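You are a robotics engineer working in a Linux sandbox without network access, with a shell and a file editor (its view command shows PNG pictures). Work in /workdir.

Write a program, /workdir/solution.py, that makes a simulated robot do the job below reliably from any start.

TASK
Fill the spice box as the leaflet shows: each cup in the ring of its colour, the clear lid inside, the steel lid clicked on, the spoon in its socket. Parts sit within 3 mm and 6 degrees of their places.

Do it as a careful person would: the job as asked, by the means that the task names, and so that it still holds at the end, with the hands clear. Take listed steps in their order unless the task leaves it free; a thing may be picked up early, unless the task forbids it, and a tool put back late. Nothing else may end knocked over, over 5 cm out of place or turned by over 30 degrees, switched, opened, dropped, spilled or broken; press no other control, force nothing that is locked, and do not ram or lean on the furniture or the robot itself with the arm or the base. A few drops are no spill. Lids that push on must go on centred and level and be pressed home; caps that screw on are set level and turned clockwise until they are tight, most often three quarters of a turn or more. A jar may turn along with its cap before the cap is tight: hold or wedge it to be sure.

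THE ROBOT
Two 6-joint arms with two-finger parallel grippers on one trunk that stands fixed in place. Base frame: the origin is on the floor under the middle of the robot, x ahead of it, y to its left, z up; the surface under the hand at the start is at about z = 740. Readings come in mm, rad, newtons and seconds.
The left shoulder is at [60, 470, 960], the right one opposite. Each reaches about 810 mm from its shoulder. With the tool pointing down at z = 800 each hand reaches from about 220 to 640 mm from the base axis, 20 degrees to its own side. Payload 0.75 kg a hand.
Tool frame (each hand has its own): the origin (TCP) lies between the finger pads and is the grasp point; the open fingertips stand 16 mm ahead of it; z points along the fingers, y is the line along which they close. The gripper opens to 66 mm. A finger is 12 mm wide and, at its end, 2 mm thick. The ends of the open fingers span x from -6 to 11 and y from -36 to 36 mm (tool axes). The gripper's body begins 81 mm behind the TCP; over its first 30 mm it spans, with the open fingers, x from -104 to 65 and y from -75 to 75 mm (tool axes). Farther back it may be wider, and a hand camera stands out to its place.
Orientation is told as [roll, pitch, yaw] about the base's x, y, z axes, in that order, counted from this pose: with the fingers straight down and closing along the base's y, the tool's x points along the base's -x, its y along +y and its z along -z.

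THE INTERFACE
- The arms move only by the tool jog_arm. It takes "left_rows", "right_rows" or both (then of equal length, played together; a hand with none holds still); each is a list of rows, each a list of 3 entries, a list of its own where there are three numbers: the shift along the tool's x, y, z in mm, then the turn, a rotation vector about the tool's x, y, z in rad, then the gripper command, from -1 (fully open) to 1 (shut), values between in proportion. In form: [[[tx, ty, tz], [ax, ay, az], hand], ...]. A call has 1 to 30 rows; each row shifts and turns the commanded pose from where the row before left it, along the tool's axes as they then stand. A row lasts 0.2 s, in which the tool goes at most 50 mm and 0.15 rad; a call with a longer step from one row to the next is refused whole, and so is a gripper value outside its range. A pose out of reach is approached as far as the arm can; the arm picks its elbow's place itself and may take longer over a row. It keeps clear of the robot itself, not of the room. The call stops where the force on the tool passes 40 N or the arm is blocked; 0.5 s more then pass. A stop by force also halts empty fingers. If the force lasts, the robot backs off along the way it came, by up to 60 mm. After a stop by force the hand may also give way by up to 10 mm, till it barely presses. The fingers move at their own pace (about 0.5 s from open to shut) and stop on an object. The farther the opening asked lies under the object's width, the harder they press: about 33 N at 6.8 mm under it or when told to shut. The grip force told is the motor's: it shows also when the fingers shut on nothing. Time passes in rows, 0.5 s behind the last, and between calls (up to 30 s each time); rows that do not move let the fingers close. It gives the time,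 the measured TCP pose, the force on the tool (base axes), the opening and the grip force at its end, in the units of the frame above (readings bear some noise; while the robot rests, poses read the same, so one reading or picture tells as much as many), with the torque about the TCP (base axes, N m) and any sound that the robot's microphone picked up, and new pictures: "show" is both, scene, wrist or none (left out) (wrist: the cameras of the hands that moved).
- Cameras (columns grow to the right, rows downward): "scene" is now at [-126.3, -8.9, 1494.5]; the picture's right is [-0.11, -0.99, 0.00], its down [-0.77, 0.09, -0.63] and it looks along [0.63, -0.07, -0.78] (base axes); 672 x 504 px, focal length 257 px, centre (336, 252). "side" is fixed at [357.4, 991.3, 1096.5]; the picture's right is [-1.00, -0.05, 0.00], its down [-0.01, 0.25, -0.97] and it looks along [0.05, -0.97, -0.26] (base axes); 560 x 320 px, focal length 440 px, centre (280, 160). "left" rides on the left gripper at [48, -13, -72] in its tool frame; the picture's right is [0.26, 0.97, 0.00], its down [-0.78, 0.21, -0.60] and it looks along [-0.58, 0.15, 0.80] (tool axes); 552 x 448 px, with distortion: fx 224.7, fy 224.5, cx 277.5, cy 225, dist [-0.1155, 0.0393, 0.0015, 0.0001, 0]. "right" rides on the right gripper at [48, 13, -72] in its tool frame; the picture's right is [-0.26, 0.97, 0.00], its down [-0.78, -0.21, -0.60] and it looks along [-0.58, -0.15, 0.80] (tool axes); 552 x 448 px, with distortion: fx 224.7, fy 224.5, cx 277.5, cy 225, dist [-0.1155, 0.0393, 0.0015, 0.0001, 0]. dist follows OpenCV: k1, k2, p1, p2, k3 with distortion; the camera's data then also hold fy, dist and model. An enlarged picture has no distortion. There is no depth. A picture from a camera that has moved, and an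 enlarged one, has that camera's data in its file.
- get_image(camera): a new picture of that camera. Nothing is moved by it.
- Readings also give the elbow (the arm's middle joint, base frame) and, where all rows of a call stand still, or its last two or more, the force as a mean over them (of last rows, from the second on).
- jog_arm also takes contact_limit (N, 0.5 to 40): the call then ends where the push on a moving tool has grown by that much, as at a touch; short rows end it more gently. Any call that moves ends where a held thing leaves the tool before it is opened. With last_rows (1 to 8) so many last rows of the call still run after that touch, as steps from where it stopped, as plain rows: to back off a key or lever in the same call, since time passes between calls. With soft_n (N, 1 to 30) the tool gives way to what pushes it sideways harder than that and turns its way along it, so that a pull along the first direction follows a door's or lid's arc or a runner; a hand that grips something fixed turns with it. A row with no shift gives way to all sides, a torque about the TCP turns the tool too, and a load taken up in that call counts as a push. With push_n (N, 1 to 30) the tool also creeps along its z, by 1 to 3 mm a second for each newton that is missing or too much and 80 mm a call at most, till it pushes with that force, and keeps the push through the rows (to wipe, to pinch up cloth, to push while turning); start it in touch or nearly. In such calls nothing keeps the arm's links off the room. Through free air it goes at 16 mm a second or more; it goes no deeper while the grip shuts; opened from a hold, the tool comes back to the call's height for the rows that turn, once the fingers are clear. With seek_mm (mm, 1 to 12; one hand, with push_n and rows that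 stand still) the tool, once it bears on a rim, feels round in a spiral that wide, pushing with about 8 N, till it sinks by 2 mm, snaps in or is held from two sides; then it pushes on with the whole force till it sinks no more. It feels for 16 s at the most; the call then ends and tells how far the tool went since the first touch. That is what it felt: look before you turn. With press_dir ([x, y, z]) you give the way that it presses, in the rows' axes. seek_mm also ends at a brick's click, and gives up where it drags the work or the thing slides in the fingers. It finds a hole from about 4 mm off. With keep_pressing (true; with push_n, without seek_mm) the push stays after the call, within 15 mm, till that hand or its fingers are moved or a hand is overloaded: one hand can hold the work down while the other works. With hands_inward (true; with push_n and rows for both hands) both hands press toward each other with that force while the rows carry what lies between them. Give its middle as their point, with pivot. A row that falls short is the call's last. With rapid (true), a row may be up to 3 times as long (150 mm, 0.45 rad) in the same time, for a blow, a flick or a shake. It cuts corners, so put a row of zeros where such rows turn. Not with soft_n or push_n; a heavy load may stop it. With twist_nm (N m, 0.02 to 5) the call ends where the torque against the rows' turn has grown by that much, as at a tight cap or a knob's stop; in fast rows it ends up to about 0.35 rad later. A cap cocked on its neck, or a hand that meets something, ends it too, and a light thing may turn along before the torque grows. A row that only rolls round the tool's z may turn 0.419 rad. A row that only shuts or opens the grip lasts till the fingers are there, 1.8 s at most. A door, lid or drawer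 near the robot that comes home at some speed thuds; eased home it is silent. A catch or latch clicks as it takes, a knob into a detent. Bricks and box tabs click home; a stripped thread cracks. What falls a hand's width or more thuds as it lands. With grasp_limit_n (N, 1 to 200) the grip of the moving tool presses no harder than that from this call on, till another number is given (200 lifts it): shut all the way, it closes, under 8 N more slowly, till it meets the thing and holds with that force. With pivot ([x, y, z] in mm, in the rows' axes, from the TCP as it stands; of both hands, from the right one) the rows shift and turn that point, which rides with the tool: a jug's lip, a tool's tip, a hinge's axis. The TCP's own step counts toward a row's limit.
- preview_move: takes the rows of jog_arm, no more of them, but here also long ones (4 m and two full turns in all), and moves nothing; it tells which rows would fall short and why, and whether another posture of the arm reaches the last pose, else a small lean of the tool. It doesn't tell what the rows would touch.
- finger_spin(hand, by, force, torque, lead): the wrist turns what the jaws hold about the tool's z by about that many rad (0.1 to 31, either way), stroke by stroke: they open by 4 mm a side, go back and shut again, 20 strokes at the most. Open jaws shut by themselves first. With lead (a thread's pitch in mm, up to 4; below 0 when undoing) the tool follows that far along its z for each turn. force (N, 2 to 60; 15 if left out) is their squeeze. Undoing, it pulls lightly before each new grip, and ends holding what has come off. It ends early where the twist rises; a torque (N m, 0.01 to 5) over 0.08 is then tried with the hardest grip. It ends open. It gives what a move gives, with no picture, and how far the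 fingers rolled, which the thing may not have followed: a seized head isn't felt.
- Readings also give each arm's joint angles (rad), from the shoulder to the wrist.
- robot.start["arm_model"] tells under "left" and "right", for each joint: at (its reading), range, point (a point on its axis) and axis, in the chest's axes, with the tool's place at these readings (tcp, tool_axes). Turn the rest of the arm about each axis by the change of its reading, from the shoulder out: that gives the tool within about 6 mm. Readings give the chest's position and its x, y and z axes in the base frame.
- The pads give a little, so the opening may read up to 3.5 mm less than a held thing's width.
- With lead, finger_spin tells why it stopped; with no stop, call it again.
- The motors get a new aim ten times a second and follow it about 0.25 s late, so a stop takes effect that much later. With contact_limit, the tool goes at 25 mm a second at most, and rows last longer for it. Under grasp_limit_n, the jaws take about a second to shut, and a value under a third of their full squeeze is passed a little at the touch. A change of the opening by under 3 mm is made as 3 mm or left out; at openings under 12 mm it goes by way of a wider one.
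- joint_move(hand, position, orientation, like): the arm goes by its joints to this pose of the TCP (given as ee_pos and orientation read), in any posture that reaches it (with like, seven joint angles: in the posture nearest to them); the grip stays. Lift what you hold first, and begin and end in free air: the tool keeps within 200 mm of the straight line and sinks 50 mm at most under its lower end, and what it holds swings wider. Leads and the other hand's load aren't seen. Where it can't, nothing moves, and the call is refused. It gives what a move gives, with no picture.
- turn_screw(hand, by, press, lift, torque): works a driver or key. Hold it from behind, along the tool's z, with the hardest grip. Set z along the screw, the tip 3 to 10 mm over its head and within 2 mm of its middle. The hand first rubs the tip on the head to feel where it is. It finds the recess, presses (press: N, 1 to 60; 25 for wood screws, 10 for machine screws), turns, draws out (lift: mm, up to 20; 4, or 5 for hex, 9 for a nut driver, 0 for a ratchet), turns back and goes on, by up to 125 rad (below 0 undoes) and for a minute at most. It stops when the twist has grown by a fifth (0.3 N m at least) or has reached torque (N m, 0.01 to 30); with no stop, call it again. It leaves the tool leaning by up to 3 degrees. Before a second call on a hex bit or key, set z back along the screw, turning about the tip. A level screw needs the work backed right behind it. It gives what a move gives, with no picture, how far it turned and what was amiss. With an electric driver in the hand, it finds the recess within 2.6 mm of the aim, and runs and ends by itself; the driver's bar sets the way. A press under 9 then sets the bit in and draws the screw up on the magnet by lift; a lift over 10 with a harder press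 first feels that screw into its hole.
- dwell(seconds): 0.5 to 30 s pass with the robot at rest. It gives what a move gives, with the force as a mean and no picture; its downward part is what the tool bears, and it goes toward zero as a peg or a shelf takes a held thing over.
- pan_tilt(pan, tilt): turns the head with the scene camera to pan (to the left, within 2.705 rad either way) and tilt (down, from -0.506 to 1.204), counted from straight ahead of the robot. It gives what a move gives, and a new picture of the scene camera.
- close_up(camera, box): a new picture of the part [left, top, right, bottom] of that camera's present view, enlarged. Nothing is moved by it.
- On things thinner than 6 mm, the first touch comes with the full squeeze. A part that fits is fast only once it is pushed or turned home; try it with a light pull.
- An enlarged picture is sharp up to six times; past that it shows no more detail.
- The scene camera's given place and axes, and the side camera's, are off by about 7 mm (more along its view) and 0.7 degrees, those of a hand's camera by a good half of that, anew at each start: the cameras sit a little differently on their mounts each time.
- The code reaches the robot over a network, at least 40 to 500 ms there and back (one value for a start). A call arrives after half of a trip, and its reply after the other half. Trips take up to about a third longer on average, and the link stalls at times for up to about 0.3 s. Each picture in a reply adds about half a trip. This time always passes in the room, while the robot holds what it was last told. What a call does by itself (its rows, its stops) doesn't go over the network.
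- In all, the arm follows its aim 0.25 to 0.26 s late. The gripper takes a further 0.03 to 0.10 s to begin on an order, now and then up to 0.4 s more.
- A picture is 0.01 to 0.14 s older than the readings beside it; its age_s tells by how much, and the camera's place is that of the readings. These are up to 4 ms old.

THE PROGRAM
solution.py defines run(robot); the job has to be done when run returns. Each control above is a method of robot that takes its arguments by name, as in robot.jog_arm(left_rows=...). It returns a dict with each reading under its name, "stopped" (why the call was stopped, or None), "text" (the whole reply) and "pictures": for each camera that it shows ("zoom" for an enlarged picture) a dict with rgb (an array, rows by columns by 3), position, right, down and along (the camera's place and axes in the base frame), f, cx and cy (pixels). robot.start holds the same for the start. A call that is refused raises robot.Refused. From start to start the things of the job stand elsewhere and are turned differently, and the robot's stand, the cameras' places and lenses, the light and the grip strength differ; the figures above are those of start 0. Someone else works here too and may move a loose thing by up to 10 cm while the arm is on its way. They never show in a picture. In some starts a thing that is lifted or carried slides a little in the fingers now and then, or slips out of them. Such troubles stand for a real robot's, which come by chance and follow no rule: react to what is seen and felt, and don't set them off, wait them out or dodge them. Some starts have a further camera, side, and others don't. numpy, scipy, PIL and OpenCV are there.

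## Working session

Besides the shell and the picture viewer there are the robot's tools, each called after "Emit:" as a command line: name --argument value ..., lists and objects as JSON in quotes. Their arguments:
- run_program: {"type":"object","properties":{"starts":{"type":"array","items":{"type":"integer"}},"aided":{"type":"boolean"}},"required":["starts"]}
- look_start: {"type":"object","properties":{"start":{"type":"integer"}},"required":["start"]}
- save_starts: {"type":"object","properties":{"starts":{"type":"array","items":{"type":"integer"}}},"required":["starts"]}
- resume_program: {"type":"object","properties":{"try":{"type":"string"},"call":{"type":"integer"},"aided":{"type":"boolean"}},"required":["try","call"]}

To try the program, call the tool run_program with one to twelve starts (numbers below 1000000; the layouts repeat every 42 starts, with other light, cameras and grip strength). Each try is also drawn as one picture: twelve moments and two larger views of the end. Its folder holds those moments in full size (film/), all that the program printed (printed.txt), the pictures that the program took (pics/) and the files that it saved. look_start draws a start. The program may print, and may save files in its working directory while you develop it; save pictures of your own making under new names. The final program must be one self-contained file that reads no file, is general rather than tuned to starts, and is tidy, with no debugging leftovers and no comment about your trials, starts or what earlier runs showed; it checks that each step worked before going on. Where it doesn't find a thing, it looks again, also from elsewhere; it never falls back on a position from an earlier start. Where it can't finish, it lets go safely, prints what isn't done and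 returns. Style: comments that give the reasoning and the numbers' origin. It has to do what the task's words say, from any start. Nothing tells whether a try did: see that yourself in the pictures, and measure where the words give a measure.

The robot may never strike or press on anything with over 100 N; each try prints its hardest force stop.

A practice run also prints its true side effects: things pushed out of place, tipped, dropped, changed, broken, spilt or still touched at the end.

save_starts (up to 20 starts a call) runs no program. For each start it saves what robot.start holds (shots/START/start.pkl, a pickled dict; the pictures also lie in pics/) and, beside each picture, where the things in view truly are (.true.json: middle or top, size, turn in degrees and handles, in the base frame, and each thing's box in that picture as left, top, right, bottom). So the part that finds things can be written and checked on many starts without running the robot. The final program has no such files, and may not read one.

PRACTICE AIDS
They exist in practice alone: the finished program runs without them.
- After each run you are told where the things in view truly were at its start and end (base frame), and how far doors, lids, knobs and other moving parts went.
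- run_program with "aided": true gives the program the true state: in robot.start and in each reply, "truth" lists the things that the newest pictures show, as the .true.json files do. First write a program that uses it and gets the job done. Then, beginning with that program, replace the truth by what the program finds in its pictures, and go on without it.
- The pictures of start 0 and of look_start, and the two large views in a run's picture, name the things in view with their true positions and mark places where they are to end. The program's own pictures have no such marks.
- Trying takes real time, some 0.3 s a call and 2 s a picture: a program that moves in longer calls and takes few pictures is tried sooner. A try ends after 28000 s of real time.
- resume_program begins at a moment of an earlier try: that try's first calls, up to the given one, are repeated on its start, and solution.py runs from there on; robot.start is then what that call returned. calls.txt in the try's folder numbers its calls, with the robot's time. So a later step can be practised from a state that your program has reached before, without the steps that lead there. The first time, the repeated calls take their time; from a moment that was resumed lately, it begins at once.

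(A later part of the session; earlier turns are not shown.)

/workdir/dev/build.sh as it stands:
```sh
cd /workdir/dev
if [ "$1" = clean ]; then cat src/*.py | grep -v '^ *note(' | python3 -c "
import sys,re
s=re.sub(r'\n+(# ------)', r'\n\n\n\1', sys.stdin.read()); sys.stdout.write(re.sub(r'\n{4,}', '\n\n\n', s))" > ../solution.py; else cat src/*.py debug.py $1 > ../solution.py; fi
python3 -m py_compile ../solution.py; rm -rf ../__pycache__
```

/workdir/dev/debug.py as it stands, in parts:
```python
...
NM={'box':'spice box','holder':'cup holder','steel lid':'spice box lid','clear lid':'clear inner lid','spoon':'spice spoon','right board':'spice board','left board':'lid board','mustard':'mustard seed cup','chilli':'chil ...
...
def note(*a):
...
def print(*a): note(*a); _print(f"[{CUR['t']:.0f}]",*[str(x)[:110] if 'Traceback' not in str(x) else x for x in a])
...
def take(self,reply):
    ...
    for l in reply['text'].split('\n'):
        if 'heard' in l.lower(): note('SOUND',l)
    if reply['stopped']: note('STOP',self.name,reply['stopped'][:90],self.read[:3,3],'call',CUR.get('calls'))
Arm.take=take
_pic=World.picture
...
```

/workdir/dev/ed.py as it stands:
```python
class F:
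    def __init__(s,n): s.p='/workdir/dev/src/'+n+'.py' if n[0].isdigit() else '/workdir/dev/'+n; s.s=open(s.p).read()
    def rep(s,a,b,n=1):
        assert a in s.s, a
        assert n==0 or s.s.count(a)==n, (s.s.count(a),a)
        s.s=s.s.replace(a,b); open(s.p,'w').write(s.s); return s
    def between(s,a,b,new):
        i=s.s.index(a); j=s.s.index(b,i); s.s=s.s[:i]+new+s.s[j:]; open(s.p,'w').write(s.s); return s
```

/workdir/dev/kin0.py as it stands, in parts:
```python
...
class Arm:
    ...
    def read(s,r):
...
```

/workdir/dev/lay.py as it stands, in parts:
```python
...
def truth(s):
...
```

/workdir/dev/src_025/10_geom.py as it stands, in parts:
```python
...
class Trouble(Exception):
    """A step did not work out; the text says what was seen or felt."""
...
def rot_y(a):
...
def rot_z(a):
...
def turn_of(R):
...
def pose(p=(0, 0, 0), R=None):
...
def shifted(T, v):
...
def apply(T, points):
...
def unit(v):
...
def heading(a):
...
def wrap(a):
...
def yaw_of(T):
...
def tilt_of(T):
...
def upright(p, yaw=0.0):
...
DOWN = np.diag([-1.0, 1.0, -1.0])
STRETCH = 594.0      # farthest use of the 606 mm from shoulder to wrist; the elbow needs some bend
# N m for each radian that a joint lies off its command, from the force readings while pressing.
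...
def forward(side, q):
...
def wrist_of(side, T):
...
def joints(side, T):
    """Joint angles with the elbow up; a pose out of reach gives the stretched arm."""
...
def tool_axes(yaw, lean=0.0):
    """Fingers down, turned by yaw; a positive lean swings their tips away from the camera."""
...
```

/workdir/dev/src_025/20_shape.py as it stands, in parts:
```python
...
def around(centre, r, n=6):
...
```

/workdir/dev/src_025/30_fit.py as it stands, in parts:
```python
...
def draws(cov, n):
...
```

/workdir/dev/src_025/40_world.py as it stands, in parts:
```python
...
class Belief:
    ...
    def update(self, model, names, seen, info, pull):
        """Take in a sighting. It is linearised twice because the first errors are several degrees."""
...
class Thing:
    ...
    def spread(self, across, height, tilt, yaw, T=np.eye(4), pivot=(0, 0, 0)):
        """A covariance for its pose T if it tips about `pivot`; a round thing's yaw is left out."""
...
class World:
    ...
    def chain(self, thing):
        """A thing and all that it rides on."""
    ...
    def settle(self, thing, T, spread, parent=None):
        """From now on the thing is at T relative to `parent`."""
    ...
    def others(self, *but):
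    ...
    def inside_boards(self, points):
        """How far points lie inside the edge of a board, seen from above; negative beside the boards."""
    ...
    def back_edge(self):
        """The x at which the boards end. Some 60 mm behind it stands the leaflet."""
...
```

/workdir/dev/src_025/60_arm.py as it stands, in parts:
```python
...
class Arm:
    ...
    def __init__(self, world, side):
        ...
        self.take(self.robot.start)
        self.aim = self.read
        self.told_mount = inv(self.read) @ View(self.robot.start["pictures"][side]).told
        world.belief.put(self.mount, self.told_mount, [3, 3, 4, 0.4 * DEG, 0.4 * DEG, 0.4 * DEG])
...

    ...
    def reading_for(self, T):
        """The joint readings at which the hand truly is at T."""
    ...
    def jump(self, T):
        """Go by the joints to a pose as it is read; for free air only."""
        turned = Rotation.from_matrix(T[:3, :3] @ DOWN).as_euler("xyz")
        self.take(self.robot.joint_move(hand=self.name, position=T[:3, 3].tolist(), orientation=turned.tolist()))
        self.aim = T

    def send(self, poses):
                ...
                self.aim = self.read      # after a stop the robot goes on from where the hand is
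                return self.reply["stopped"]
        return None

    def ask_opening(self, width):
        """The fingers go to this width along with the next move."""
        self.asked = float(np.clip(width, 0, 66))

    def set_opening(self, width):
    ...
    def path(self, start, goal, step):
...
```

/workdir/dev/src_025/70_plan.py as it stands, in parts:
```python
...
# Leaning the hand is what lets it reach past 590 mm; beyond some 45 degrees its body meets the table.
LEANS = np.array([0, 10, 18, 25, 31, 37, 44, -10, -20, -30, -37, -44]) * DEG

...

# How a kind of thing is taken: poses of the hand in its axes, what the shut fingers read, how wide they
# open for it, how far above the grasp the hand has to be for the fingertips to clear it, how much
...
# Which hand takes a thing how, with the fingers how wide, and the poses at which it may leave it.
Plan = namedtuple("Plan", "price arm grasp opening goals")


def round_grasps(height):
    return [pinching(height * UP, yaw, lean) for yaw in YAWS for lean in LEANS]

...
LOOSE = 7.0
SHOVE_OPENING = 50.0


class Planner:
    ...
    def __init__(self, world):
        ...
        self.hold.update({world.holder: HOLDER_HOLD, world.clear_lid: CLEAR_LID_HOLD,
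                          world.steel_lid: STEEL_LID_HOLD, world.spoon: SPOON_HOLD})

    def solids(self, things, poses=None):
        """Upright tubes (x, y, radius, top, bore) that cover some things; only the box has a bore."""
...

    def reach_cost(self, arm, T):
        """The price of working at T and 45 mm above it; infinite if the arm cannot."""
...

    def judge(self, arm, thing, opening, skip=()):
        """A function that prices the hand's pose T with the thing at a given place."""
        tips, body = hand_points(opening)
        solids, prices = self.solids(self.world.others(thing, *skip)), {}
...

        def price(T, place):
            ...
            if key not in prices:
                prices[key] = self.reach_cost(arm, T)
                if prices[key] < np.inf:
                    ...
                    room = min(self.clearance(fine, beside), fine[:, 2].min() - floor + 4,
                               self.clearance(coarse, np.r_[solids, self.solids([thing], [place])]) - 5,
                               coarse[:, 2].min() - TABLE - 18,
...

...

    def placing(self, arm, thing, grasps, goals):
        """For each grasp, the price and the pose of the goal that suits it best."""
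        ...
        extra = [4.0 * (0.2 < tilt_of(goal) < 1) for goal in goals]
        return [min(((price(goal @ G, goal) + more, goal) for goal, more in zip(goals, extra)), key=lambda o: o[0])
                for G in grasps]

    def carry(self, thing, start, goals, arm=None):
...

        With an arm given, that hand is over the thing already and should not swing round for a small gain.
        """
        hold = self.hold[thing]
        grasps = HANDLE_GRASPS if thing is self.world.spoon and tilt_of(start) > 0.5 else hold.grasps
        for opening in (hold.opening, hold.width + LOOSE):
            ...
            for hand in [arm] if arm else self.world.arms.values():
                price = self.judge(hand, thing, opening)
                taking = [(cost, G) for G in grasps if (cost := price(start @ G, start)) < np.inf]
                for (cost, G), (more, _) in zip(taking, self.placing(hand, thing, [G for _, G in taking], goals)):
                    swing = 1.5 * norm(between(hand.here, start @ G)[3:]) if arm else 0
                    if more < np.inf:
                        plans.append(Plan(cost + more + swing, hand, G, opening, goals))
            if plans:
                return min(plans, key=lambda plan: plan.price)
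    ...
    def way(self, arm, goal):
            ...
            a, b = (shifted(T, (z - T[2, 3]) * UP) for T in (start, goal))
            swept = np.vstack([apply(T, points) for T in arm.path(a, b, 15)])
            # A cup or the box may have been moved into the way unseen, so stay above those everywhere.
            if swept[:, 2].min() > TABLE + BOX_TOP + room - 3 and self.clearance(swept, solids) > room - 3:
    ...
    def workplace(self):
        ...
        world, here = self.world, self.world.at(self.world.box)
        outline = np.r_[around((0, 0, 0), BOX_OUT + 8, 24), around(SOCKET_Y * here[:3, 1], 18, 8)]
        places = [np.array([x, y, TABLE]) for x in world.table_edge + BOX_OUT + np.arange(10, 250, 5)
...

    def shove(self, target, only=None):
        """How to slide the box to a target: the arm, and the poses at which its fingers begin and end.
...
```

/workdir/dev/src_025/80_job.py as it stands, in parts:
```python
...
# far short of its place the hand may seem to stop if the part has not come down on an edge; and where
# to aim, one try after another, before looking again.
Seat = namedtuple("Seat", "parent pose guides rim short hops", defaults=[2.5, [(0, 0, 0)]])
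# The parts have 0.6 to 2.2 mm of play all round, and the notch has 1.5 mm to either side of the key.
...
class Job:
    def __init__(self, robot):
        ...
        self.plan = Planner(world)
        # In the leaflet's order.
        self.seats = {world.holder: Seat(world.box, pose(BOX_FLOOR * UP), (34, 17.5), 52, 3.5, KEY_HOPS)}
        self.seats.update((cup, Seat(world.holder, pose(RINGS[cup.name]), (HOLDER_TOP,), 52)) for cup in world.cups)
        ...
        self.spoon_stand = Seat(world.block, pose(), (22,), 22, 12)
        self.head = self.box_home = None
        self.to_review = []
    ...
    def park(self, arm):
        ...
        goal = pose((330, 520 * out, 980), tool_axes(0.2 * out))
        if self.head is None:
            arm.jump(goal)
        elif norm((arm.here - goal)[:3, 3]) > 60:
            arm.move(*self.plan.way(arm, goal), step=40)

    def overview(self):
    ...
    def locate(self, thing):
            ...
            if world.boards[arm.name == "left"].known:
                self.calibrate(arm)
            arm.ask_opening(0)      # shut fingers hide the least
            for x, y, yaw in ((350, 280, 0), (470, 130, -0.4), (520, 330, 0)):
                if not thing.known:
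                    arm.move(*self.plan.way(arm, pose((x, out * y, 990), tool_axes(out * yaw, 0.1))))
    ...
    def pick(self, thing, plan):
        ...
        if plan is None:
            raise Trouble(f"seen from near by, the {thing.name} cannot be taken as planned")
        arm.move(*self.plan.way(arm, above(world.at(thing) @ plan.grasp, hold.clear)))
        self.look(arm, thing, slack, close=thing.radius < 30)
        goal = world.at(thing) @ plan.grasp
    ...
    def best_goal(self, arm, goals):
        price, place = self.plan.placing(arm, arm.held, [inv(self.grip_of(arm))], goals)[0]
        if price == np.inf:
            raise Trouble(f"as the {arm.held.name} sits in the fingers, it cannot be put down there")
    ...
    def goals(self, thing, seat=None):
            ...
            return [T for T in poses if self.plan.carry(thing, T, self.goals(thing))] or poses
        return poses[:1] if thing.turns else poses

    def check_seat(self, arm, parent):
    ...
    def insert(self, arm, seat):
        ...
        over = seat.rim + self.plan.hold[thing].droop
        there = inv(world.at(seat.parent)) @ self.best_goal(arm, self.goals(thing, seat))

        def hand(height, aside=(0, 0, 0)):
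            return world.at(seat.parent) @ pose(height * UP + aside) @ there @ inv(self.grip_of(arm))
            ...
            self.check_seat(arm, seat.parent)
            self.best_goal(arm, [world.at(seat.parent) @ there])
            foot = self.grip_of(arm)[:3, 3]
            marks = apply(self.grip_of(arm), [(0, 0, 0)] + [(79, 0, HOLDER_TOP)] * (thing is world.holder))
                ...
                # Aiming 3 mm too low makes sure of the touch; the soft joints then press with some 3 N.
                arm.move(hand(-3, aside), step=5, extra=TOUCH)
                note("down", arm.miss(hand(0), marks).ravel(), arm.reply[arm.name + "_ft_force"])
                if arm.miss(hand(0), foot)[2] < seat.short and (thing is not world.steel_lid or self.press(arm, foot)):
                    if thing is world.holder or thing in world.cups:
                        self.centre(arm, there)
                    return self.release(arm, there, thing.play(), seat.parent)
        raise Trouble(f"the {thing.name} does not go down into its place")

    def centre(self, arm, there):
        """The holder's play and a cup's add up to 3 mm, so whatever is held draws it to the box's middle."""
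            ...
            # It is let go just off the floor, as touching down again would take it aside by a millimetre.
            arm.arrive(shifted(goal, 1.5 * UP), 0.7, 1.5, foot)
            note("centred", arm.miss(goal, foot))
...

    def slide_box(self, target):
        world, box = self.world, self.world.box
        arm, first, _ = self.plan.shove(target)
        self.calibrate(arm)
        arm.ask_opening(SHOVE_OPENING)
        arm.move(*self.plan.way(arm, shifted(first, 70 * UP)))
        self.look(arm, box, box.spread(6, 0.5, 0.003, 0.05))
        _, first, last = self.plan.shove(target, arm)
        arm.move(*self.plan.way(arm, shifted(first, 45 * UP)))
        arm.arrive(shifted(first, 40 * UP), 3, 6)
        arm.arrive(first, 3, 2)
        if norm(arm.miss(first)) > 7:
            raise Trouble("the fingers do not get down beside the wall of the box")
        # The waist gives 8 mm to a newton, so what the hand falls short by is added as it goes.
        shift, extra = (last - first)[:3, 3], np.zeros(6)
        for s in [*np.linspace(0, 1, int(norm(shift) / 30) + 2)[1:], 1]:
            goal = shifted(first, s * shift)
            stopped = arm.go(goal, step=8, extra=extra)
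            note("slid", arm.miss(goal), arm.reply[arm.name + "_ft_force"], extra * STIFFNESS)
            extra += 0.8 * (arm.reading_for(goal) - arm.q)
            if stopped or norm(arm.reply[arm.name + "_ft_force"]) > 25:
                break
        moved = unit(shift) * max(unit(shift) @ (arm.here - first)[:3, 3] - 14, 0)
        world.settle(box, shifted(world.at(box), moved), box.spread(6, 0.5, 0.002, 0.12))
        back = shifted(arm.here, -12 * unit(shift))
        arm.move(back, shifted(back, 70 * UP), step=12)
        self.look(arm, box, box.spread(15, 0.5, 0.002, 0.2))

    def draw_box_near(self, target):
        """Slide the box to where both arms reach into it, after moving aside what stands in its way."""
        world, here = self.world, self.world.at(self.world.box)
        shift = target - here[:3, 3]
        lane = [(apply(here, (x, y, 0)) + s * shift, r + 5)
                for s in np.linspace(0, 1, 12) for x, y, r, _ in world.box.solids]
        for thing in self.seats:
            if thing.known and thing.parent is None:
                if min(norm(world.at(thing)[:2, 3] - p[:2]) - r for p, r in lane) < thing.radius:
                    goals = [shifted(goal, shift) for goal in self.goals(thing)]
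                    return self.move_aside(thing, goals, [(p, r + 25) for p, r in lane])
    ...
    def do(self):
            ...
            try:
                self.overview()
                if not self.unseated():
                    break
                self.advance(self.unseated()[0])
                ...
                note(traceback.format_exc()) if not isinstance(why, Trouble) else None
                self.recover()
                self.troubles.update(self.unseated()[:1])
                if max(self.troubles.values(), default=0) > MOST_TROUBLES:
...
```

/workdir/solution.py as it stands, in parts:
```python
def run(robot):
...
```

```bash
cd /workdir/dev; cat > p1.py <<'E'
from ed import F
g=F('10_geom')
g.rep("STRETCH = 594.0      #","STRETCH = 598.0      #")
a=F('60_arm')
a.rep("""        self.aim = self.read
        self.told_mount""","""        self.aim, self.in_step = self.read, False      # the commanded pose, and whether it is known exactly
        self.told_mount""")
a.rep("""        self.take(self.robot.joint_move(hand=self.name, position=T[:3, 3].tolist(), orientation=turned.tolist()))
        self.aim = T
""","""        like = np.insert(joints(self.name, T), 2, 0)      # the robot counts a joint that these arms lack
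        self.take(self.robot.joint_move(hand=self.name, position=T[:3, 3].tolist(), orientation=turned.tolist(),
                                        like=like.tolist()))
        self.aim, self.in_step = T, True
""")
a.rep("""                return self.reply["stopped"]
        return None
""","""                return self.reply["stopped"]
            if "out of reach" in self.reply["text"]:      # the robot has cut the command back to about here
                self.aim, self.in_step = forward(self.name, self.q + self.lag[:, 0]), False
                return f"the {self.name} arm cannot go where it is sent"
        return None
""")
p=F('70_plan')
p.rep("LEANS = np.array([0, 10, 18, 25, 31, 37, 44, -10, -20, -30, -37, -44]) * DEG",
      "LEANS = np.array([0, 8, 14, 19, 25, 31, 37, 44, -10, -20, -30, -37, -44]) * DEG")
p.rep('''# How a kind of thing is taken''','''# The robot will not bring these balls (x, y, z, r in the tool's axes) onto its own platform, whose front
# edge lies at this x and z. Both were fitted to where preview_move lets a hand go, to within 6 mm.
HAND_BALLS = np.array([(x, hand * y, z, r) for hand in (-1, 1) for x, y, z, r in (
    (1, 24, -4, 32), (-4, 42, -57, 44), (14, 32, -93, 43), (46, 0, -85, 24), (-97, 20, -110, 22))], float)
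PLATFORM = np.array([168.0, 831.0])


def off_platform(side, q):
    centres = apply(forward(side, q), HAND_BALLS[:, :3])[:, ::2]
    return (norm(np.maximum(centres - PLATFORM, 0), axis=1) - HAND_BALLS[:, 3]).min()


# How a kind of thing is taken''')
p.rep('''Plan = namedtuple("Plan", "price arm grasp opening goals")
''','''Plan = namedtuple("Plan", "price arm grasp opening goals")
# Which hand slides the box, with the fingers how wide, where it begins and ends, and how far it goes
# before it meets the box; that is 0 if it pinches the wall.
Slide = namedtuple("Slide", "price arm opening first last gap")
''')
p.rep("SHOVE_OPENING = 50.0\n","PUSH_OPENING, DRAW_OPENING = 50.0, 18.0\n")
p.rep('''world.spoon: SPOON_HOLD})
''','''world.spoon: SPOON_HOLD})
        self.failed = []      # the things and grasps with which there has been trouble
''')
p.between('    def reach_cost','        tips, body = hand_points(opening)','''    def reach_cost(self, arm, T, give=0.0):
        """The price of working at T and 45 mm above it; infinite if the arm cannot.

        Things turn out to lie and to sit in the fingers a little otherwise than planned. So a plan keeps
        a margin from every limit, and `give` (0 to 1) is how much of it may be used up on the way.
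        """
        stretch = max(norm(wrist_of(arm.name, shifted(T, z * UP))) for z in (0, 45))
        if stretch > STRETCH - 7 + 6 * give:
            return np.inf
        q = arm.reading_for(T)
        # Short of the limits in the arm model; the wrist must not be straight either.
        past = [q[1] - 1.18, q[2] - 2.85, abs(q[3]) - 1.4, 0.4 - q[4], q[4] - 2.1, abs(q[5]) - 2.85]
        if (past > give * np.array([0.03, 0.1, 0.2, 0.1, 0.05, 0.1])).any():
            return np.inf
        if T[0, 3] < 400 and off_platform(arm.name, q) < 18 - 10 * give:
            return np.inf
        return (max(stretch - 520, 0) / 30) ** 2 + (q[5] / 2) ** 2 + (np.arccos(-T[2, 2]) / (18 * DEG)) ** 2

    def judge(self, arm, thing, opening, skip=(), give=0.0):
        """A function that prices the hand's pose T with the thing at a given place."""
''')
p.rep("prices[key] = self.reach_cost(arm, T)","prices[key] = self.reach_cost(arm, T, give)")
p.rep("self.solids([thing], [place])]) - 5,","self.solids([thing], [place])]) - 5 + 3 * give,")
p.between('    def placing','        return [min(','''    def placing(self, arm, thing, grasps, goals, give=0.0):
        """For each grasp, the price and the pose of the goal that suits it best."""
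        price = self.judge(arm, thing, self.hold[thing].width + LOOSE, give=give)
        # What is let go higher than at the first goal has to sink or rock into place, which costs extra.
        extra = [0.65 * (goal[2, 3] - goals[0][2, 3]) for goal in goals]
''')
p.rep('''        hold = self.hold[thing]
        grasps =''','''        hold, give = self.hold[thing], 0.4 * bool(arm)
        failed = [G[:3, :3] for other, G in self.failed if other is thing]
        grasps =''')
p.rep('''                price = self.judge(hand, thing, opening)
                taking = [(cost, G) for G in grasps if (cost := price(start @ G, start)) < np.inf]
                for (cost, G), (more, _) in zip(taking, self.placing(hand, thing, [G for _, G in taking], goals)):
                    swing = 1.5 * norm(between(hand.here, start @ G)[3:]) if arm else 0
                    if more < np.inf:
                        plans.append(Plan(cost + more + swing, hand, G, opening, goals))
''','''                price = self.judge(hand, thing, opening, give=give)
                taking = [(cost, G) for G in grasps if (cost := price(start @ G, start)) < np.inf]
                leaving = self.placing(hand, thing, [G for _, G in taking], goals, give)
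                for (cost, G), (more, _) in zip(taking, leaving):
                    if more < np.inf:
                        cost += 1.5 * norm(between(hand.here, start @ G)[3:]) if arm else 0
                        cost += sum(5 * max(1 - norm(turn_of(R.T @ G[:3, :3])) / 0.6, 0) for R in failed)
                        plans.append(Plan(cost + more, hand, G, opening, goals))
''')
p.rep('''        With an arm given, that hand is over the thing already and should not swing round for a small gain.
''','''        With an arm given, that hand is over the thing already and should not swing round for a small gain.
        Grasps within 35 degrees of one that has brought trouble cost more, so that others get a try.
''')
p.rep('''            swept = np.vstack([apply(T, points) for T in arm.path(a, b, 15)])
''','''            across = arm.path(a, b, 15)
            if min(off_platform(arm.name, arm.reading_for(T)) for T in across) < 12:
                continue
            swept = np.vstack([apply(T, points) for T in across])
''')
p.rep("around((0, 0, 0), BOX_OUT + 8, 24), around(SOCKET_Y * here[:3, 1], 18, 8)","around((0, 0, 0), BOX_OUT + 8, 24), around(SOCKET_Y * here[:3, 1], 15, 8)")
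i=p.s.index('    def shove(')
p.s=p.s[:i]+'''    def draws(self, arm, shift):
        """Slides by the leading part of the wall, pinched so that the box cannot tip over its front edge."""
        box, here = self.world.box, self.world.at(self.world.box)
        price = self.judge(arm, box, DRAW_OPENING)
        for off in np.arange(-30, 31, 10) * DEG:
            a = np.arctan2(shift[1], shift[0]) + off
            if abs(wrap(a - yaw_of(here) + np.pi / 4)) < 65 * DEG:      # key and socket are in the way there
                continue
            for depth in (14, 7):
                point = here[:3, 3] + (BOX_IN + 1) * heading(a) + (BOX_TOP - depth) * UP
                for first in (pinching(point, a + flip, lean) for flip in (-np.pi / 2, np.pi / 2) for lean in LEANS):
                    last = shifted(first, shift)
                    cost = price(first, here) + self.reach_cost(arm, last) + 40 / depth + 30 * off ** 2
                    yield Slide(cost, arm, DRAW_OPENING, first, last, 0)

    def pushes(self, arm, shift):
        """Slides from behind, by two open fingers side by side, which keep the round box between them."""
        world, box, here = self.world, self.world.box, self.world.at(self.world.box)
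        way, tips, gap = unit(shift), hand_points(PUSH_OPENING)[0], 14
        load = [thing for thing in world.others() if box in world.chain(thing)]
        solids, price = self.solids(load), self.judge(arm, box, PUSH_OPENING, skip=load)
        for flip in (0, np.pi):
            for lean in LEANS:
                T = pinching(here[:3, 3] - 150 * way + 31 * UP, np.arctan2(way[1], way[0]) + flip, lean)
                free = next((s for s in range(150) if self.clearance(apply(T, tips) + s * way, solids) < 0), 0)
                first, last = shifted(T, (free - gap) * way), shifted(T, free * way + shift)
                if free > gap:
                    yield Slide(price(first, here) + self.reach_cost(arm, last) + 6, arm, PUSH_OPENING, first, last, gap)

    def slide(self, target, only=None):
        """The best Slide of the box to a target."""
        shift = (target - self.world.at(self.world.box)[:3, 3]) * [1, 1, 0]
        options = [slide for arm in ([only] if only else self.world.arms.values())
                   for ways in (self.draws, self.pushes) for slide in ways(arm, shift) if slide.price < np.inf]
        if not options:
            raise Trouble("no hand can get at the box to slide it")
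        return min(options, key=lambda slide: slide.price + 2 * (not slide.arm.calibrated))
'''
p.s=p.s.replace('def draws(self','def pulls(self').replace('(self.draws, self','(self.pulls, self').replace('DRAW_OPENING','PULL_OPENING')
open(p.p,'w').write(p.s)

j=F('80_job')
j.rep('''# to aim, one try after another, before looking again.
Seat = namedtuple("Seat", "parent pose guides rim short hops", defaults=[2.5, [(0, 0, 0)]])''',
'''# to aim, one try after another, before looking again; and the heights at which it may be let go.
Seat = namedtuple("Seat", "parent pose guides rim short hops heights", defaults=[2.5, [(0, 0, 0)], [0]])''')
j.rep('''        # In the leaflet's order.
        self.seats = {world.holder: Seat(world.box, pose(BOX_FLOOR * UP), (34, 17.5), 52, 3.5, KEY_HOPS)}''',
'''        # In the leaflet's order. A hand that has to lean far meets the wall of the box before the holder is
        # down; the holder is on its key by then, and slides the rest of the way by itself.
        self.seats = {world.holder: Seat(world.box, pose(BOX_FLOOR * UP), (34, 17.5), 52, 3.5, KEY_HOPS, (0, 6, 12))}''')
j.rep("self.head = self.box_home = None","self.head = self.box_home = self.trying = None")
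j.rep('''        if self.head is None:
            arm.jump(goal)
        elif norm((arm.here - goal)[:3, 3]) > 60:
            arm.move(*self.plan.way(arm, goal), step=40)
''','''        if self.head is not None and norm((arm.here - goal)[:3, 3]) > 60:
            arm.move(*self.plan.way(arm, goal), step=40)
        if not arm.in_step:
            arm.jump(goal)
''')
j.rep('''        self.calibrate(arm)
        arm.ask_opening(hold.opening)
''','''        self.calibrate(arm)
        self.trying = thing, plan.grasp
        arm.ask_opening(hold.opening)
''')
j.rep('''cannot be taken as planned")
''','''cannot be taken as planned")
        self.trying = thing, plan.grasp
''')
j.rep("[inv(self.grip_of(arm))], goals)[0]\n        if price == np.inf","[inv(self.grip_of(arm))], goals, give=1)[0]\n        if price == np.inf")
j.rep('''        return poses[:1] if thing.turns else poses
''','''        return [shifted(poses[0], height * UP) for height in seat.heights] if thing.turns else poses
''')
j.rep('''        there = inv(world.at(seat.parent)) @ self.best_goal(arm, self.goals(thing, seat))
''','''        there = inv(world.at(seat.parent)) @ self.best_goal(arm, self.goals(thing, seat))
        there[:3, 3] = seat.pose[:3, 3]
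''')
j.rep('''            self.best_goal(arm, [world.at(seat.parent) @ there])
''','''            place = world.at(seat.parent) @ there
            low = (self.best_goal(arm, [shifted(place, height * UP) for height in seat.heights]) - place)[2, 3]
''')
j.rep('''                arm.move(hand(-3, aside), step=5, extra=TOUCH)
                note("down", arm.miss(hand(0), marks).ravel(), arm.reply[arm.name + "_ft_force"])
                if arm.miss(hand(0), foot)[2] < seat.short and (thing is not world.steel_lid or self.press(arm, foot)):
                    if thing is world.holder or thing in world.cups:
                        self.centre(arm, there)
''','''                arm.move(hand(low - 3, aside), step=5, extra=TOUCH)
                note("down", low, arm.miss(hand(low), marks).ravel(), arm.reply[arm.name + "_ft_force"])
                down = arm.miss(hand(low), foot)[2] < seat.short
                if down and (thing is not world.steel_lid or self.press(arm, foot)):
                    if thing is world.holder or thing in world.cups:
                        self.centre(arm, there, low)
''')
j.rep("def centre(self, arm, there):","def centre(self, arm, there, low):")
j.rep("shifted(goal, 1.5 * UP), 0.7","shifted(goal, max(low, 1.5) * UP), 0.7")
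j.between('    def slide_box','    def draw_box_near','''    def slide_box(self, target):
        world, box = self.world, self.world.box
        _, arm, _, first, _, _ = self.plan.slide(target)
        self.calibrate(arm)
        arm.ask_opening(PUSH_OPENING)
        arm.move(*self.plan.way(arm, shifted(first, 70 * UP)))
        self.look(arm, box, box.spread(6, 0.5, 0.003, 0.05))
        _, _, opening, first, last, gap = self.plan.slide(target, arm)
        arm.ask_opening(opening)
        arm.move(*self.plan.way(arm, shifted(first, 45 * UP)))
        arm.arrive(shifted(first, 30 * UP), 2.5, 6)
        arm.arrive(first, 3, 2)
        if norm(arm.miss(first)) > 6:
            raise Trouble("the fingers do not get down beside the wall of the box")
        # A pinched wall is raised a little, so that a hand that sags on the way does not press the box down.
        raised = 0 if gap else 8
        if raised:
            arm.set_opening(0)
        # The waist gives 8 mm to a newton, so what the hand falls short by is added as it goes.
        start, shift, extra = arm.here, (last - first)[:3, 3], np.zeros(6)
        for s in [*np.linspace(0, 1, int(norm(shift) / 30) + 2)[0 if raised else 1:], 1]:
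            goal = shifted(first, s * shift + raised * UP)
            stopped = arm.go(goal, step=8, extra=extra)
            note("slid", arm.miss(goal), arm.reply[arm.name + "_ft_force"], extra * STIFFNESS)
            extra += 0.8 * (arm.reading_for(goal) - arm.q)
            if stopped or norm(arm.reply[arm.name + "_ft_force"]) > 25:
                break
        if raised:
            arm.go(shifted(arm.here, (start - arm.here)[2, 3] * UP), step=4, extra=TOUCH)
            arm.set_opening(opening)
        moved = unit(shift) * max(unit(shift) @ (arm.here - start)[:3, 3] - gap, 0)
        world.settle(box, shifted(world.at(box), moved), box.spread(6, 0.5, 0.002, 0.12))
        back = shifted(arm.here, -gap * unit(shift))
        arm.move(back, shifted(back, 70 * UP), step=12)
        arm.set_opening(PUSH_OPENING)
        self.look(arm, box, box.spread(15, 0.5, 0.002, 0.2))

''')
j.rep('''            try:
                self.overview()
''','''            self.trying = None
            try:
                self.overview()
''')
j.rep('''                self.recover()
                self.troubles''','''                self.plan.failed += [self.trying] if self.trying else []
                self.recover()
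                self.troubles''')
d=F('debug.py')
d.rep("        if 'heard' in l.lower(): note('SOUND',l)\n","        if 'heard' in l.lower(): note('SOUND',l)\n        if 'out of reach' in l: note('SHORT',l[:200],self.read[:3,3],'call',CUR.get('calls'))\n")
E
PYTHONPATH=. python3 p1.py && sh build.sh
cat > t_plan2.py <<'E'
# offline dry run of Job.do with perfect actions; usage: t_plan2.py seed_shift starts...
from lib import *
G=load(99); G['note']=lambda *a:None; globals().update(G)
import lay,t_plan
from t_plan import NM,ln
np.set_printoptions(precision=0,suppress=True)
def make(s,rng=None,dx=0,dy=0):
    class R: start=pickle.load(open(f'../shots/{s}/start.pkl','rb')); Refused=KeyError
    j=Job(R); w=j.world; T=lay.truth(s)
    if 'lid board' not in T: T['lid board']=dict(centre=[T['spice board']['centre'][0]-8,T['spice board']['centre'][1]+570,744],yaw=-90,foot_top_z=[740],tilt=0)
    for t in w.things:
        tr=T[NM.get(t.name,t.name+' cup')]; yaw=(tr['yaw']+90)*DEG; p=np.r_[tr['centre'][:2],max(740,tr['foot_top_z'][0])]+[dx,dy,0]
        if t is w.box: p=p+13*heading(np.float64(yaw+np.pi/2))
        X=upright(p,yaw)
        if t in w.cups and tr['tilt']>10:
            sb=np.array(T['spice board']['centre']); c=np.array(tr['centre']); d=(c-sb)[:2]/[165,155]; k=np.abs(d).argmax()
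            az=(0 if d[0]>0 else 180) if k==0 else (90 if d[1]>0 else -90)
            if tr['tilt']>80: az=tr['yaw']+90
            X=pose(c+[dx,dy,0],rot_z(az*DEG)@rot_y(tr['tilt']*DEG))@pose(-t.middle)
        w.settle(t,X,np.ones(6))
    w.settle(w.spoon,pose(),np.ones(6),w.block)
    w.table_edge=round((w.at(w.boards[0])[0,3]-dx)/50)*50-205+dx
    if rng:
        for a in w.arms.values(): w.belief.value[a.name]=rng.normal(size=6)*1.6*DEG
    for a in w.arms.values(): a.q=joints(a.name,pose((330,520*(1 if a.name=='left' else -1),980),tool_axes(0))); a.calibrated=True
    return j,w
def dry(j,w,out):
    P=j.plan
    def slide_box(target):
        s=P.slide(target); w.settle(w.box,shifted(w.at(w.box),(target-w.at(w.box)[:3,3])*[1,1,0]),np.ones(6)); out.append(f"{'push' if s.gap else 'pull'} {s.arm.name[0]}{ln(s.first)} {target[:2]}")
    def pick(t,plan): j.cur=t,plan; return plan.arm
    def set_down(arm,goals):
        t,p=j.cur; pl=P.placing(arm,t,[p.grasp],goals)[0][1]; out.append(f'via {t.name[:4]} {arm.name[0]}{ln(w.at(t)@p.grasp)}>{ln(pl@p.grasp)} {goals[0][:2,3]}t{tilt_of(pl)/DEG:.0f}')
        w.settle(t,goals[0] if tilt_of(pl)<1 and not t.turns else pl,np.ones(6))
    def insert(arm,seat):
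        t,p=j.cur; pl=P.placing(arm,t,[p.grasp],p.goals)[0][1]; up=pl[2,3]-p.goals[0][2,3]
        if p.price>22 or up>1: out.append(f'{t.name[:4]} {arm.name[0]}{ln(pl@p.grasp)} ${p.price:.0f}'+(f' UP{up:.0f}' if up>1 else ''))
        w.settle(t,inv(w.at(seat.parent))@shifted(pl,-up*UP),np.ones(6),seat.parent)
    j.slide_box,j.pick,j.set_down,j.insert=slide_box,pick,set_down,insert
    j.look=j.check_seated=j.calibrate=lambda *a,**k:None
    for a in w.arms.values(): a.move=lambda *a,**k:None
    fails=0
    for k in range(40):
        if not j.unseated(): return True
        try: j.advance(j.unseated()[0])
        except Trouble as e:
            out.append(f'TROUBLE {e}'); fails+=1
            if fails>1: return False
if __name__=='__main__':
  for arg in sys.argv[2:]:
    s,dx,dy=(list(map(int,arg.split(',')))+[0,0])[:3]; seed=int(sys.argv[1])
    j,w=make(s,np.random.default_rng(seed*100+s) if seed else None,dx,dy); t0=time.time(); out=[]; home=w.at(w.box)[:3,3].copy()
    ok=dry(j,w,out)
    print(arg,'ok' if ok else 'FAIL','|'.join(out),f'astray {norm(w.at(w.box)[:3,3]-home):.0f}',f'{time.time()-t0:.0f}s',flush=True)
E
export OMP_NUM_THREADS=1; (python3 t_plan2.py 0 36 40 15 38 > a.txt &  python3 t_plan2.py 0 39 16 26 33 6 > b.txt; wait); cat a.txt b.txt
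```

```text
36 ok via rock r7>7 [ 376. -295.]t0|pull l7 [392.  64.]|push l7 [514.  76.] astray 25 3s
40 ok pull l14 [422.  12.]|via turm r10>10 [ 326. -324.]t90|via turm r37>32 [ 326. -330.]t20|push r18 [520.  43.] astray 25 21s
15 ok pull l14 [422.  12.]|via turm r10>10 [ 326. -354.]t90|via turm r37>32 [ 326. -360.]t20|push r7 [452.  22.] astray 25 20s
38 ok pull r7 [442. -44.]|via turm r37>32 [ 326. -473.]t20|push l14 [468. -57.] astray 25 4s
39 ok pull l0 [392. 100.]|hold r25 $28 UP12|chil r37 $25|push l0 [521. 134.] astray 25 2s
16 ok pull l18 [442.  16.]|via hold r14>14 [ 608. -329.]t0|push l18 [565.  28.] astray 25 4s
26 ok pull l14 [392.  60.]|push l7 [551.  83.] astray 25 2s
33 ok via must l14>14 [411. 420.]t0|via rock r0>0 [ 531. -390.]t0|pull l18 [442.  12.]|hold r18 $22 UP12|push l14 [549.  28.] astray 25 4s
6 ok pull l14 [422.  12.]|via chil r27>6 [ 592. -221.]t90|via chil r37>32 [ 581. -225.]t20|push r7 [472.  29.] astray 25 13s
```

```bash
cd /workdir/dev; export OMP_NUM_THREADS=1; (python3 t_plan2.py 1 $(seq 0 20) 39,50,0 16,0,-100 > a.txt &  python3 t_plan2.py 1 $(seq 21 41) 16,0,100 33,0,100 33,0,-100 > b.txt; wait); cat a.txt b.txt | sed 's/pull [lr][0-9]* \[[^]]*\]|//; s/push [lr][0-9]* \[[^]]*\] //' | grep -v "ok astray 25" | cut -c1-260
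```

```text
1 ok pull r7 [467. -24.] astray 24 2s
3 ok pull r7 [467. -24.] astray 24 2s
4 ok via rock r7>7 [ 526. -190.]t0|astray 25 3s
5 ok via rock l0>0 [311. 455.]t0|astray 25 3s
6 ok via chil r27>6 [ 592. -221.]t90|via chil r37>32 [ 581. -225.]t20|astray 25 12s
7 ok via rock r0>0 [ 326. -250.]t0|astray 25 3s
12 ok via cumi l18>18 [376. 390.]t0|astray 25 3s
15 ok via turm r17>17 [ 326. -354.]t90|via turm r37>32 [ 326. -360.]t20|astray 25 18s
16 ok via hold r14>14 [ 608. -329.]t0|astray 25 3s
17 ok via must l7>7 [566. 270.]t0|astray 25 3s
39,50,0 FAIL TROUBLE no hand can bring the holder nearer to its place|TROUBLE no hand can bring the holder nearer to its place astray 158 2s
22 ok via rock l0>0 [311. 440.]t0|astray 25 3s
24 ok via rock r0>0 [ 476. -240.]t0|astray 25 3s
25 ok via cumi l7>7 [326. 390.]t0|astray 25 3s
29 ok via rock r0>0 [ 326. -244.]t0|astray 25 3s
30 ok via rock l0>0 [326. 455.]t0|astray 25 3s
32 ok via rock l18>18 [586. 221.]t0|astray 25 3s
33 ok via must l14>14 [411. 420.]t0|via rock r0>0 [ 531. -390.]t0|hold r18 $22 UP12|astray 25 4s
34 ok via must l14>14 [566. 225.]t0|astray 25 4s
36 ok via rock r7>7 [ 376. -295.]t0|astray 25 3s
38 ok via turm r37>32 [ 326. -473.]t20|astray 25 4s
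39 ok hold r25 $28 UP12|chil r37 $25|astray 25 2s
40 ok via turm r10>10 [ 326. -324.]t90|via turm r37>32 [ 326. -330.]t20|astray 25 19s
41 ok via cumi l7>7 [326. 402.]t0|astray 25 3s
16,0,100 FAIL TROUBLE no hand can bring the holder nearer to its place|TROUBLE no hand can bring the holder nearer to its place astray 149 3s
33,0,100 FAIL via must l0>0 [411. 520.]t0|via rock l18>18 [621. 310.]t0|TROUBLE no hand can bring the holder nearer to its place|TROUBLE no hand can bring the holder nearer to its place astray 133 4s
33,0,-100 ok via must r7>7 [ 576. -280.]t0|via rock r10>10 [ 531. -490.]t0|astray 25 3s
```

```bash
cd /workdir/dev
PYTHONPATH=. python3 - <<'E'
from ed import F
F('80_job').rep("""        self.seats = {world.holder: Seat(world.box, pose(BOX_FLOOR * UP), (34, 17.5), 52, 3.5, KEY_HOPS, (0, 6, 12))}""",
"""        self.seats = {world.holder: Seat(world.box, pose(BOX_FLOOR * UP), (34, 17.5), 52, 3.5, KEY_HOPS,
                                         heights=(0, 6, 12, 17))}""")
E
sh build.sh
cat > t_plan3.py <<'E'
from t_plan2 import *
import t_plan2
for seed in range(int(sys.argv[1]),int(sys.argv[2])):
    rng=np.random.default_rng(seed); s=int(rng.integers(42)); j,w=make(s,rng); out=[]; t0=time.time()
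    victim=rng.choice([w.box,w.box,w.box,w.holder,w.holder,w.clear_lid,w.steel_lid,w.cups[rng.integers(7)],w.cups[rng.integers(7)]])
    when=rng.choice([w.holder,w.holder,w.cups[rng.integers(7)],w.steel_lid]) if victim is w.box else victim
    adv=j.advance; st={'done':False,'skip':int(rng.integers(2)) if when is w.holder else 0}
    def advance(thing):
        if thing is when and not st['done']:
            if st['skip'] and j.box_home is None: return adv(thing)
            st['done']=True; T=w.at(victim)
            if tilt_of(T)>1: return adv(thing)
            for k in range(300):
                p=T[:3,3]+rng.uniform(40,100)*heading(np.float64(rng.uniform(0,7))); d=w.inside_boards(p)
                if not(d>victim.radius*.5 or d<-victim.radius) or victim is w.box and d>0: continue
                if p[0]<w.table_edge+victim.radius*.8 or p[0]>w.back_edge()+45-victim.radius: continue
                if any(norm((w.at(o)[:3,3]-p)[:2])<o.radius+victim.radius+2 for o in w.others(victim,*w.boards) if o.parent is None): continue
                p[2]=740+9*(d>0); X=upright(p,yaw_of(T)+rng.uniform(-.5,.5))
                if victim is w.box and w.inside_boards(apply(X,(0,SOCKET_Y,0)))>-7: continue
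                w.settle(victim,X,np.ones(6)); out.append(f'MOVE {victim.name} {p[:2]} y{yaw_of(X)/DEG:.0f} at {when.name}'); break
        return adv(thing)
    j.advance=advance
    ok=dry(j,w,out)
    print(seed,s,'ok' if ok else 'FAIL','|'.join(out),f'astray {norm(w.at(w.box)[:3,3]-j.box_home):.0f}',f'{time.time()-t0:.0f}s',flush=True)
E
export OMP_NUM_THREADS=1; (python3 t_plan3.py 0 60 > a.txt &  (python3 t_plan2.py 1 39,50,0 16,0,100 33,0,100; python3 t_plan3.py 60 110) > b.txt; wait); cat a.txt b.txt | grep -c ok;  head -3 b.txt | cut -c1-300; cat a.txt b.txt | grep "FAIL\|TROUBLE\|astray [5-9][0-9]\|astray 1" | cut -c1-400
```

```text
102
39,50,0 FAIL pull l14 [442. 100.]|hold r30 $39 UP17|TROUBLE no hand can bring the fennel nearer to its place|TROUBLE no hand can bring the fennel nearer to its place astray 158 11s
16,0,100 FAIL pull l7 [442. 116.]|TROUBLE no hand can bring the holder nearer to its place|TROUBLE no hand can bring the holder nearer to its place astray 149 3s
33,0,100 ok via must l0>0 [411. 520.]t0|via rock l18>18 [621. 310.]t0|pull l7 [442. 112.]|via hold r30>30 [ 623. -230.]t0|hold r30 $41 UP17|via fenn r18>18 [516. -50.]t0|via chil r44>44 [516. -50.]t0|via turm r0>19 [516. -65.]t0|turm l37 $29|push l0 [549. 128.] astray 25 14s
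21 12 FAIL via cumi l18>18 [376. 390.]t0|pull l18 [422.  12.]|MOVE box [469.  32.] y-9 at steel lid|TROUBLE no hand can get at the box to slide it|TROUBLE no hand can get at the box to slide it astray 71 3s
34 2 FAIL pull r14 [467. -24.]|MOVE box [567. -15.] y-17 at steel lid|TROUBLE no hand can get at the box to slide it|TROUBLE no hand can get at the box to slide it astray 32 2s
52 40 FAIL pull l14 [422.  12.]|via turm r10>10 [ 326. -324.]t90|via turm r37>32 [ 326. -330.]t20|MOVE box [497.  54.] y-2 at steel lid|TROUBLE no hand can get at the box to slide it|TROUBLE no hand can get at the box to slide it astray 47 18s
54 13 FAIL pull r14 [452. -36.]|MOVE box [507. -67.] y19 at steel lid|TROUBLE no hand can get at the box to slide it|TROUBLE no hand can get at the box to slide it astray 8 2s
39,50,0 FAIL pull l14 [442. 100.]|hold r30 $39 UP17|TROUBLE no hand can bring the fennel nearer to its place|TROUBLE no hand can bring the fennel nearer to its place astray 158 11s
16,0,100 FAIL pull l7 [442. 116.]|TROUBLE no hand can bring the holder nearer to its place|TROUBLE no hand can bring the holder nearer to its place astray 149 3s
60 7 FAIL via rock r0>0 [ 326. -250.]t0|pull r25 [342.  64.]|MOVE mustard [ 427. -134.] y-135 at mustard|TROUBLE no hand can get at the box to slide it|TROUBLE no hand can get at the box to slide it astray 149 3s
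64 21 FAIL pull l14 [422.  12.]|MOVE box [510.  30.] y26 at steel lid|TROUBLE no hand can get at the box to slide it|TROUBLE no hand can get at the box to slide it astray 39 2s
75 27 FAIL pull l14 [427.   8.]|MOVE box [341.  38.] y10 at steel lid|TROUBLE no hand can get at the box to slide it|TROUBLE no hand can get at the box to slide it astray 143 3s
76 23 ok MOVE box [569.  52.] y15 at holder|pull l18 [427.   8.]|push r14 [502.  31.] astray 70 2s
87 25 FAIL via cumi l7>7 [326. 390.]t0|pull l14 [422.  12.]|MOVE box [474.  30.] y-6 at steel lid|TROUBLE no hand can get at the box to slide it|TROUBLE no hand can get at the box to slide it astray 16 3s
88 21 FAIL pull l14 [422.  12.]|MOVE box [478.  18.] y7 at steel lid|TROUBLE no hand can get at the box to slide it|TROUBLE no hand can get at the box to slide it astray 16 2s
```

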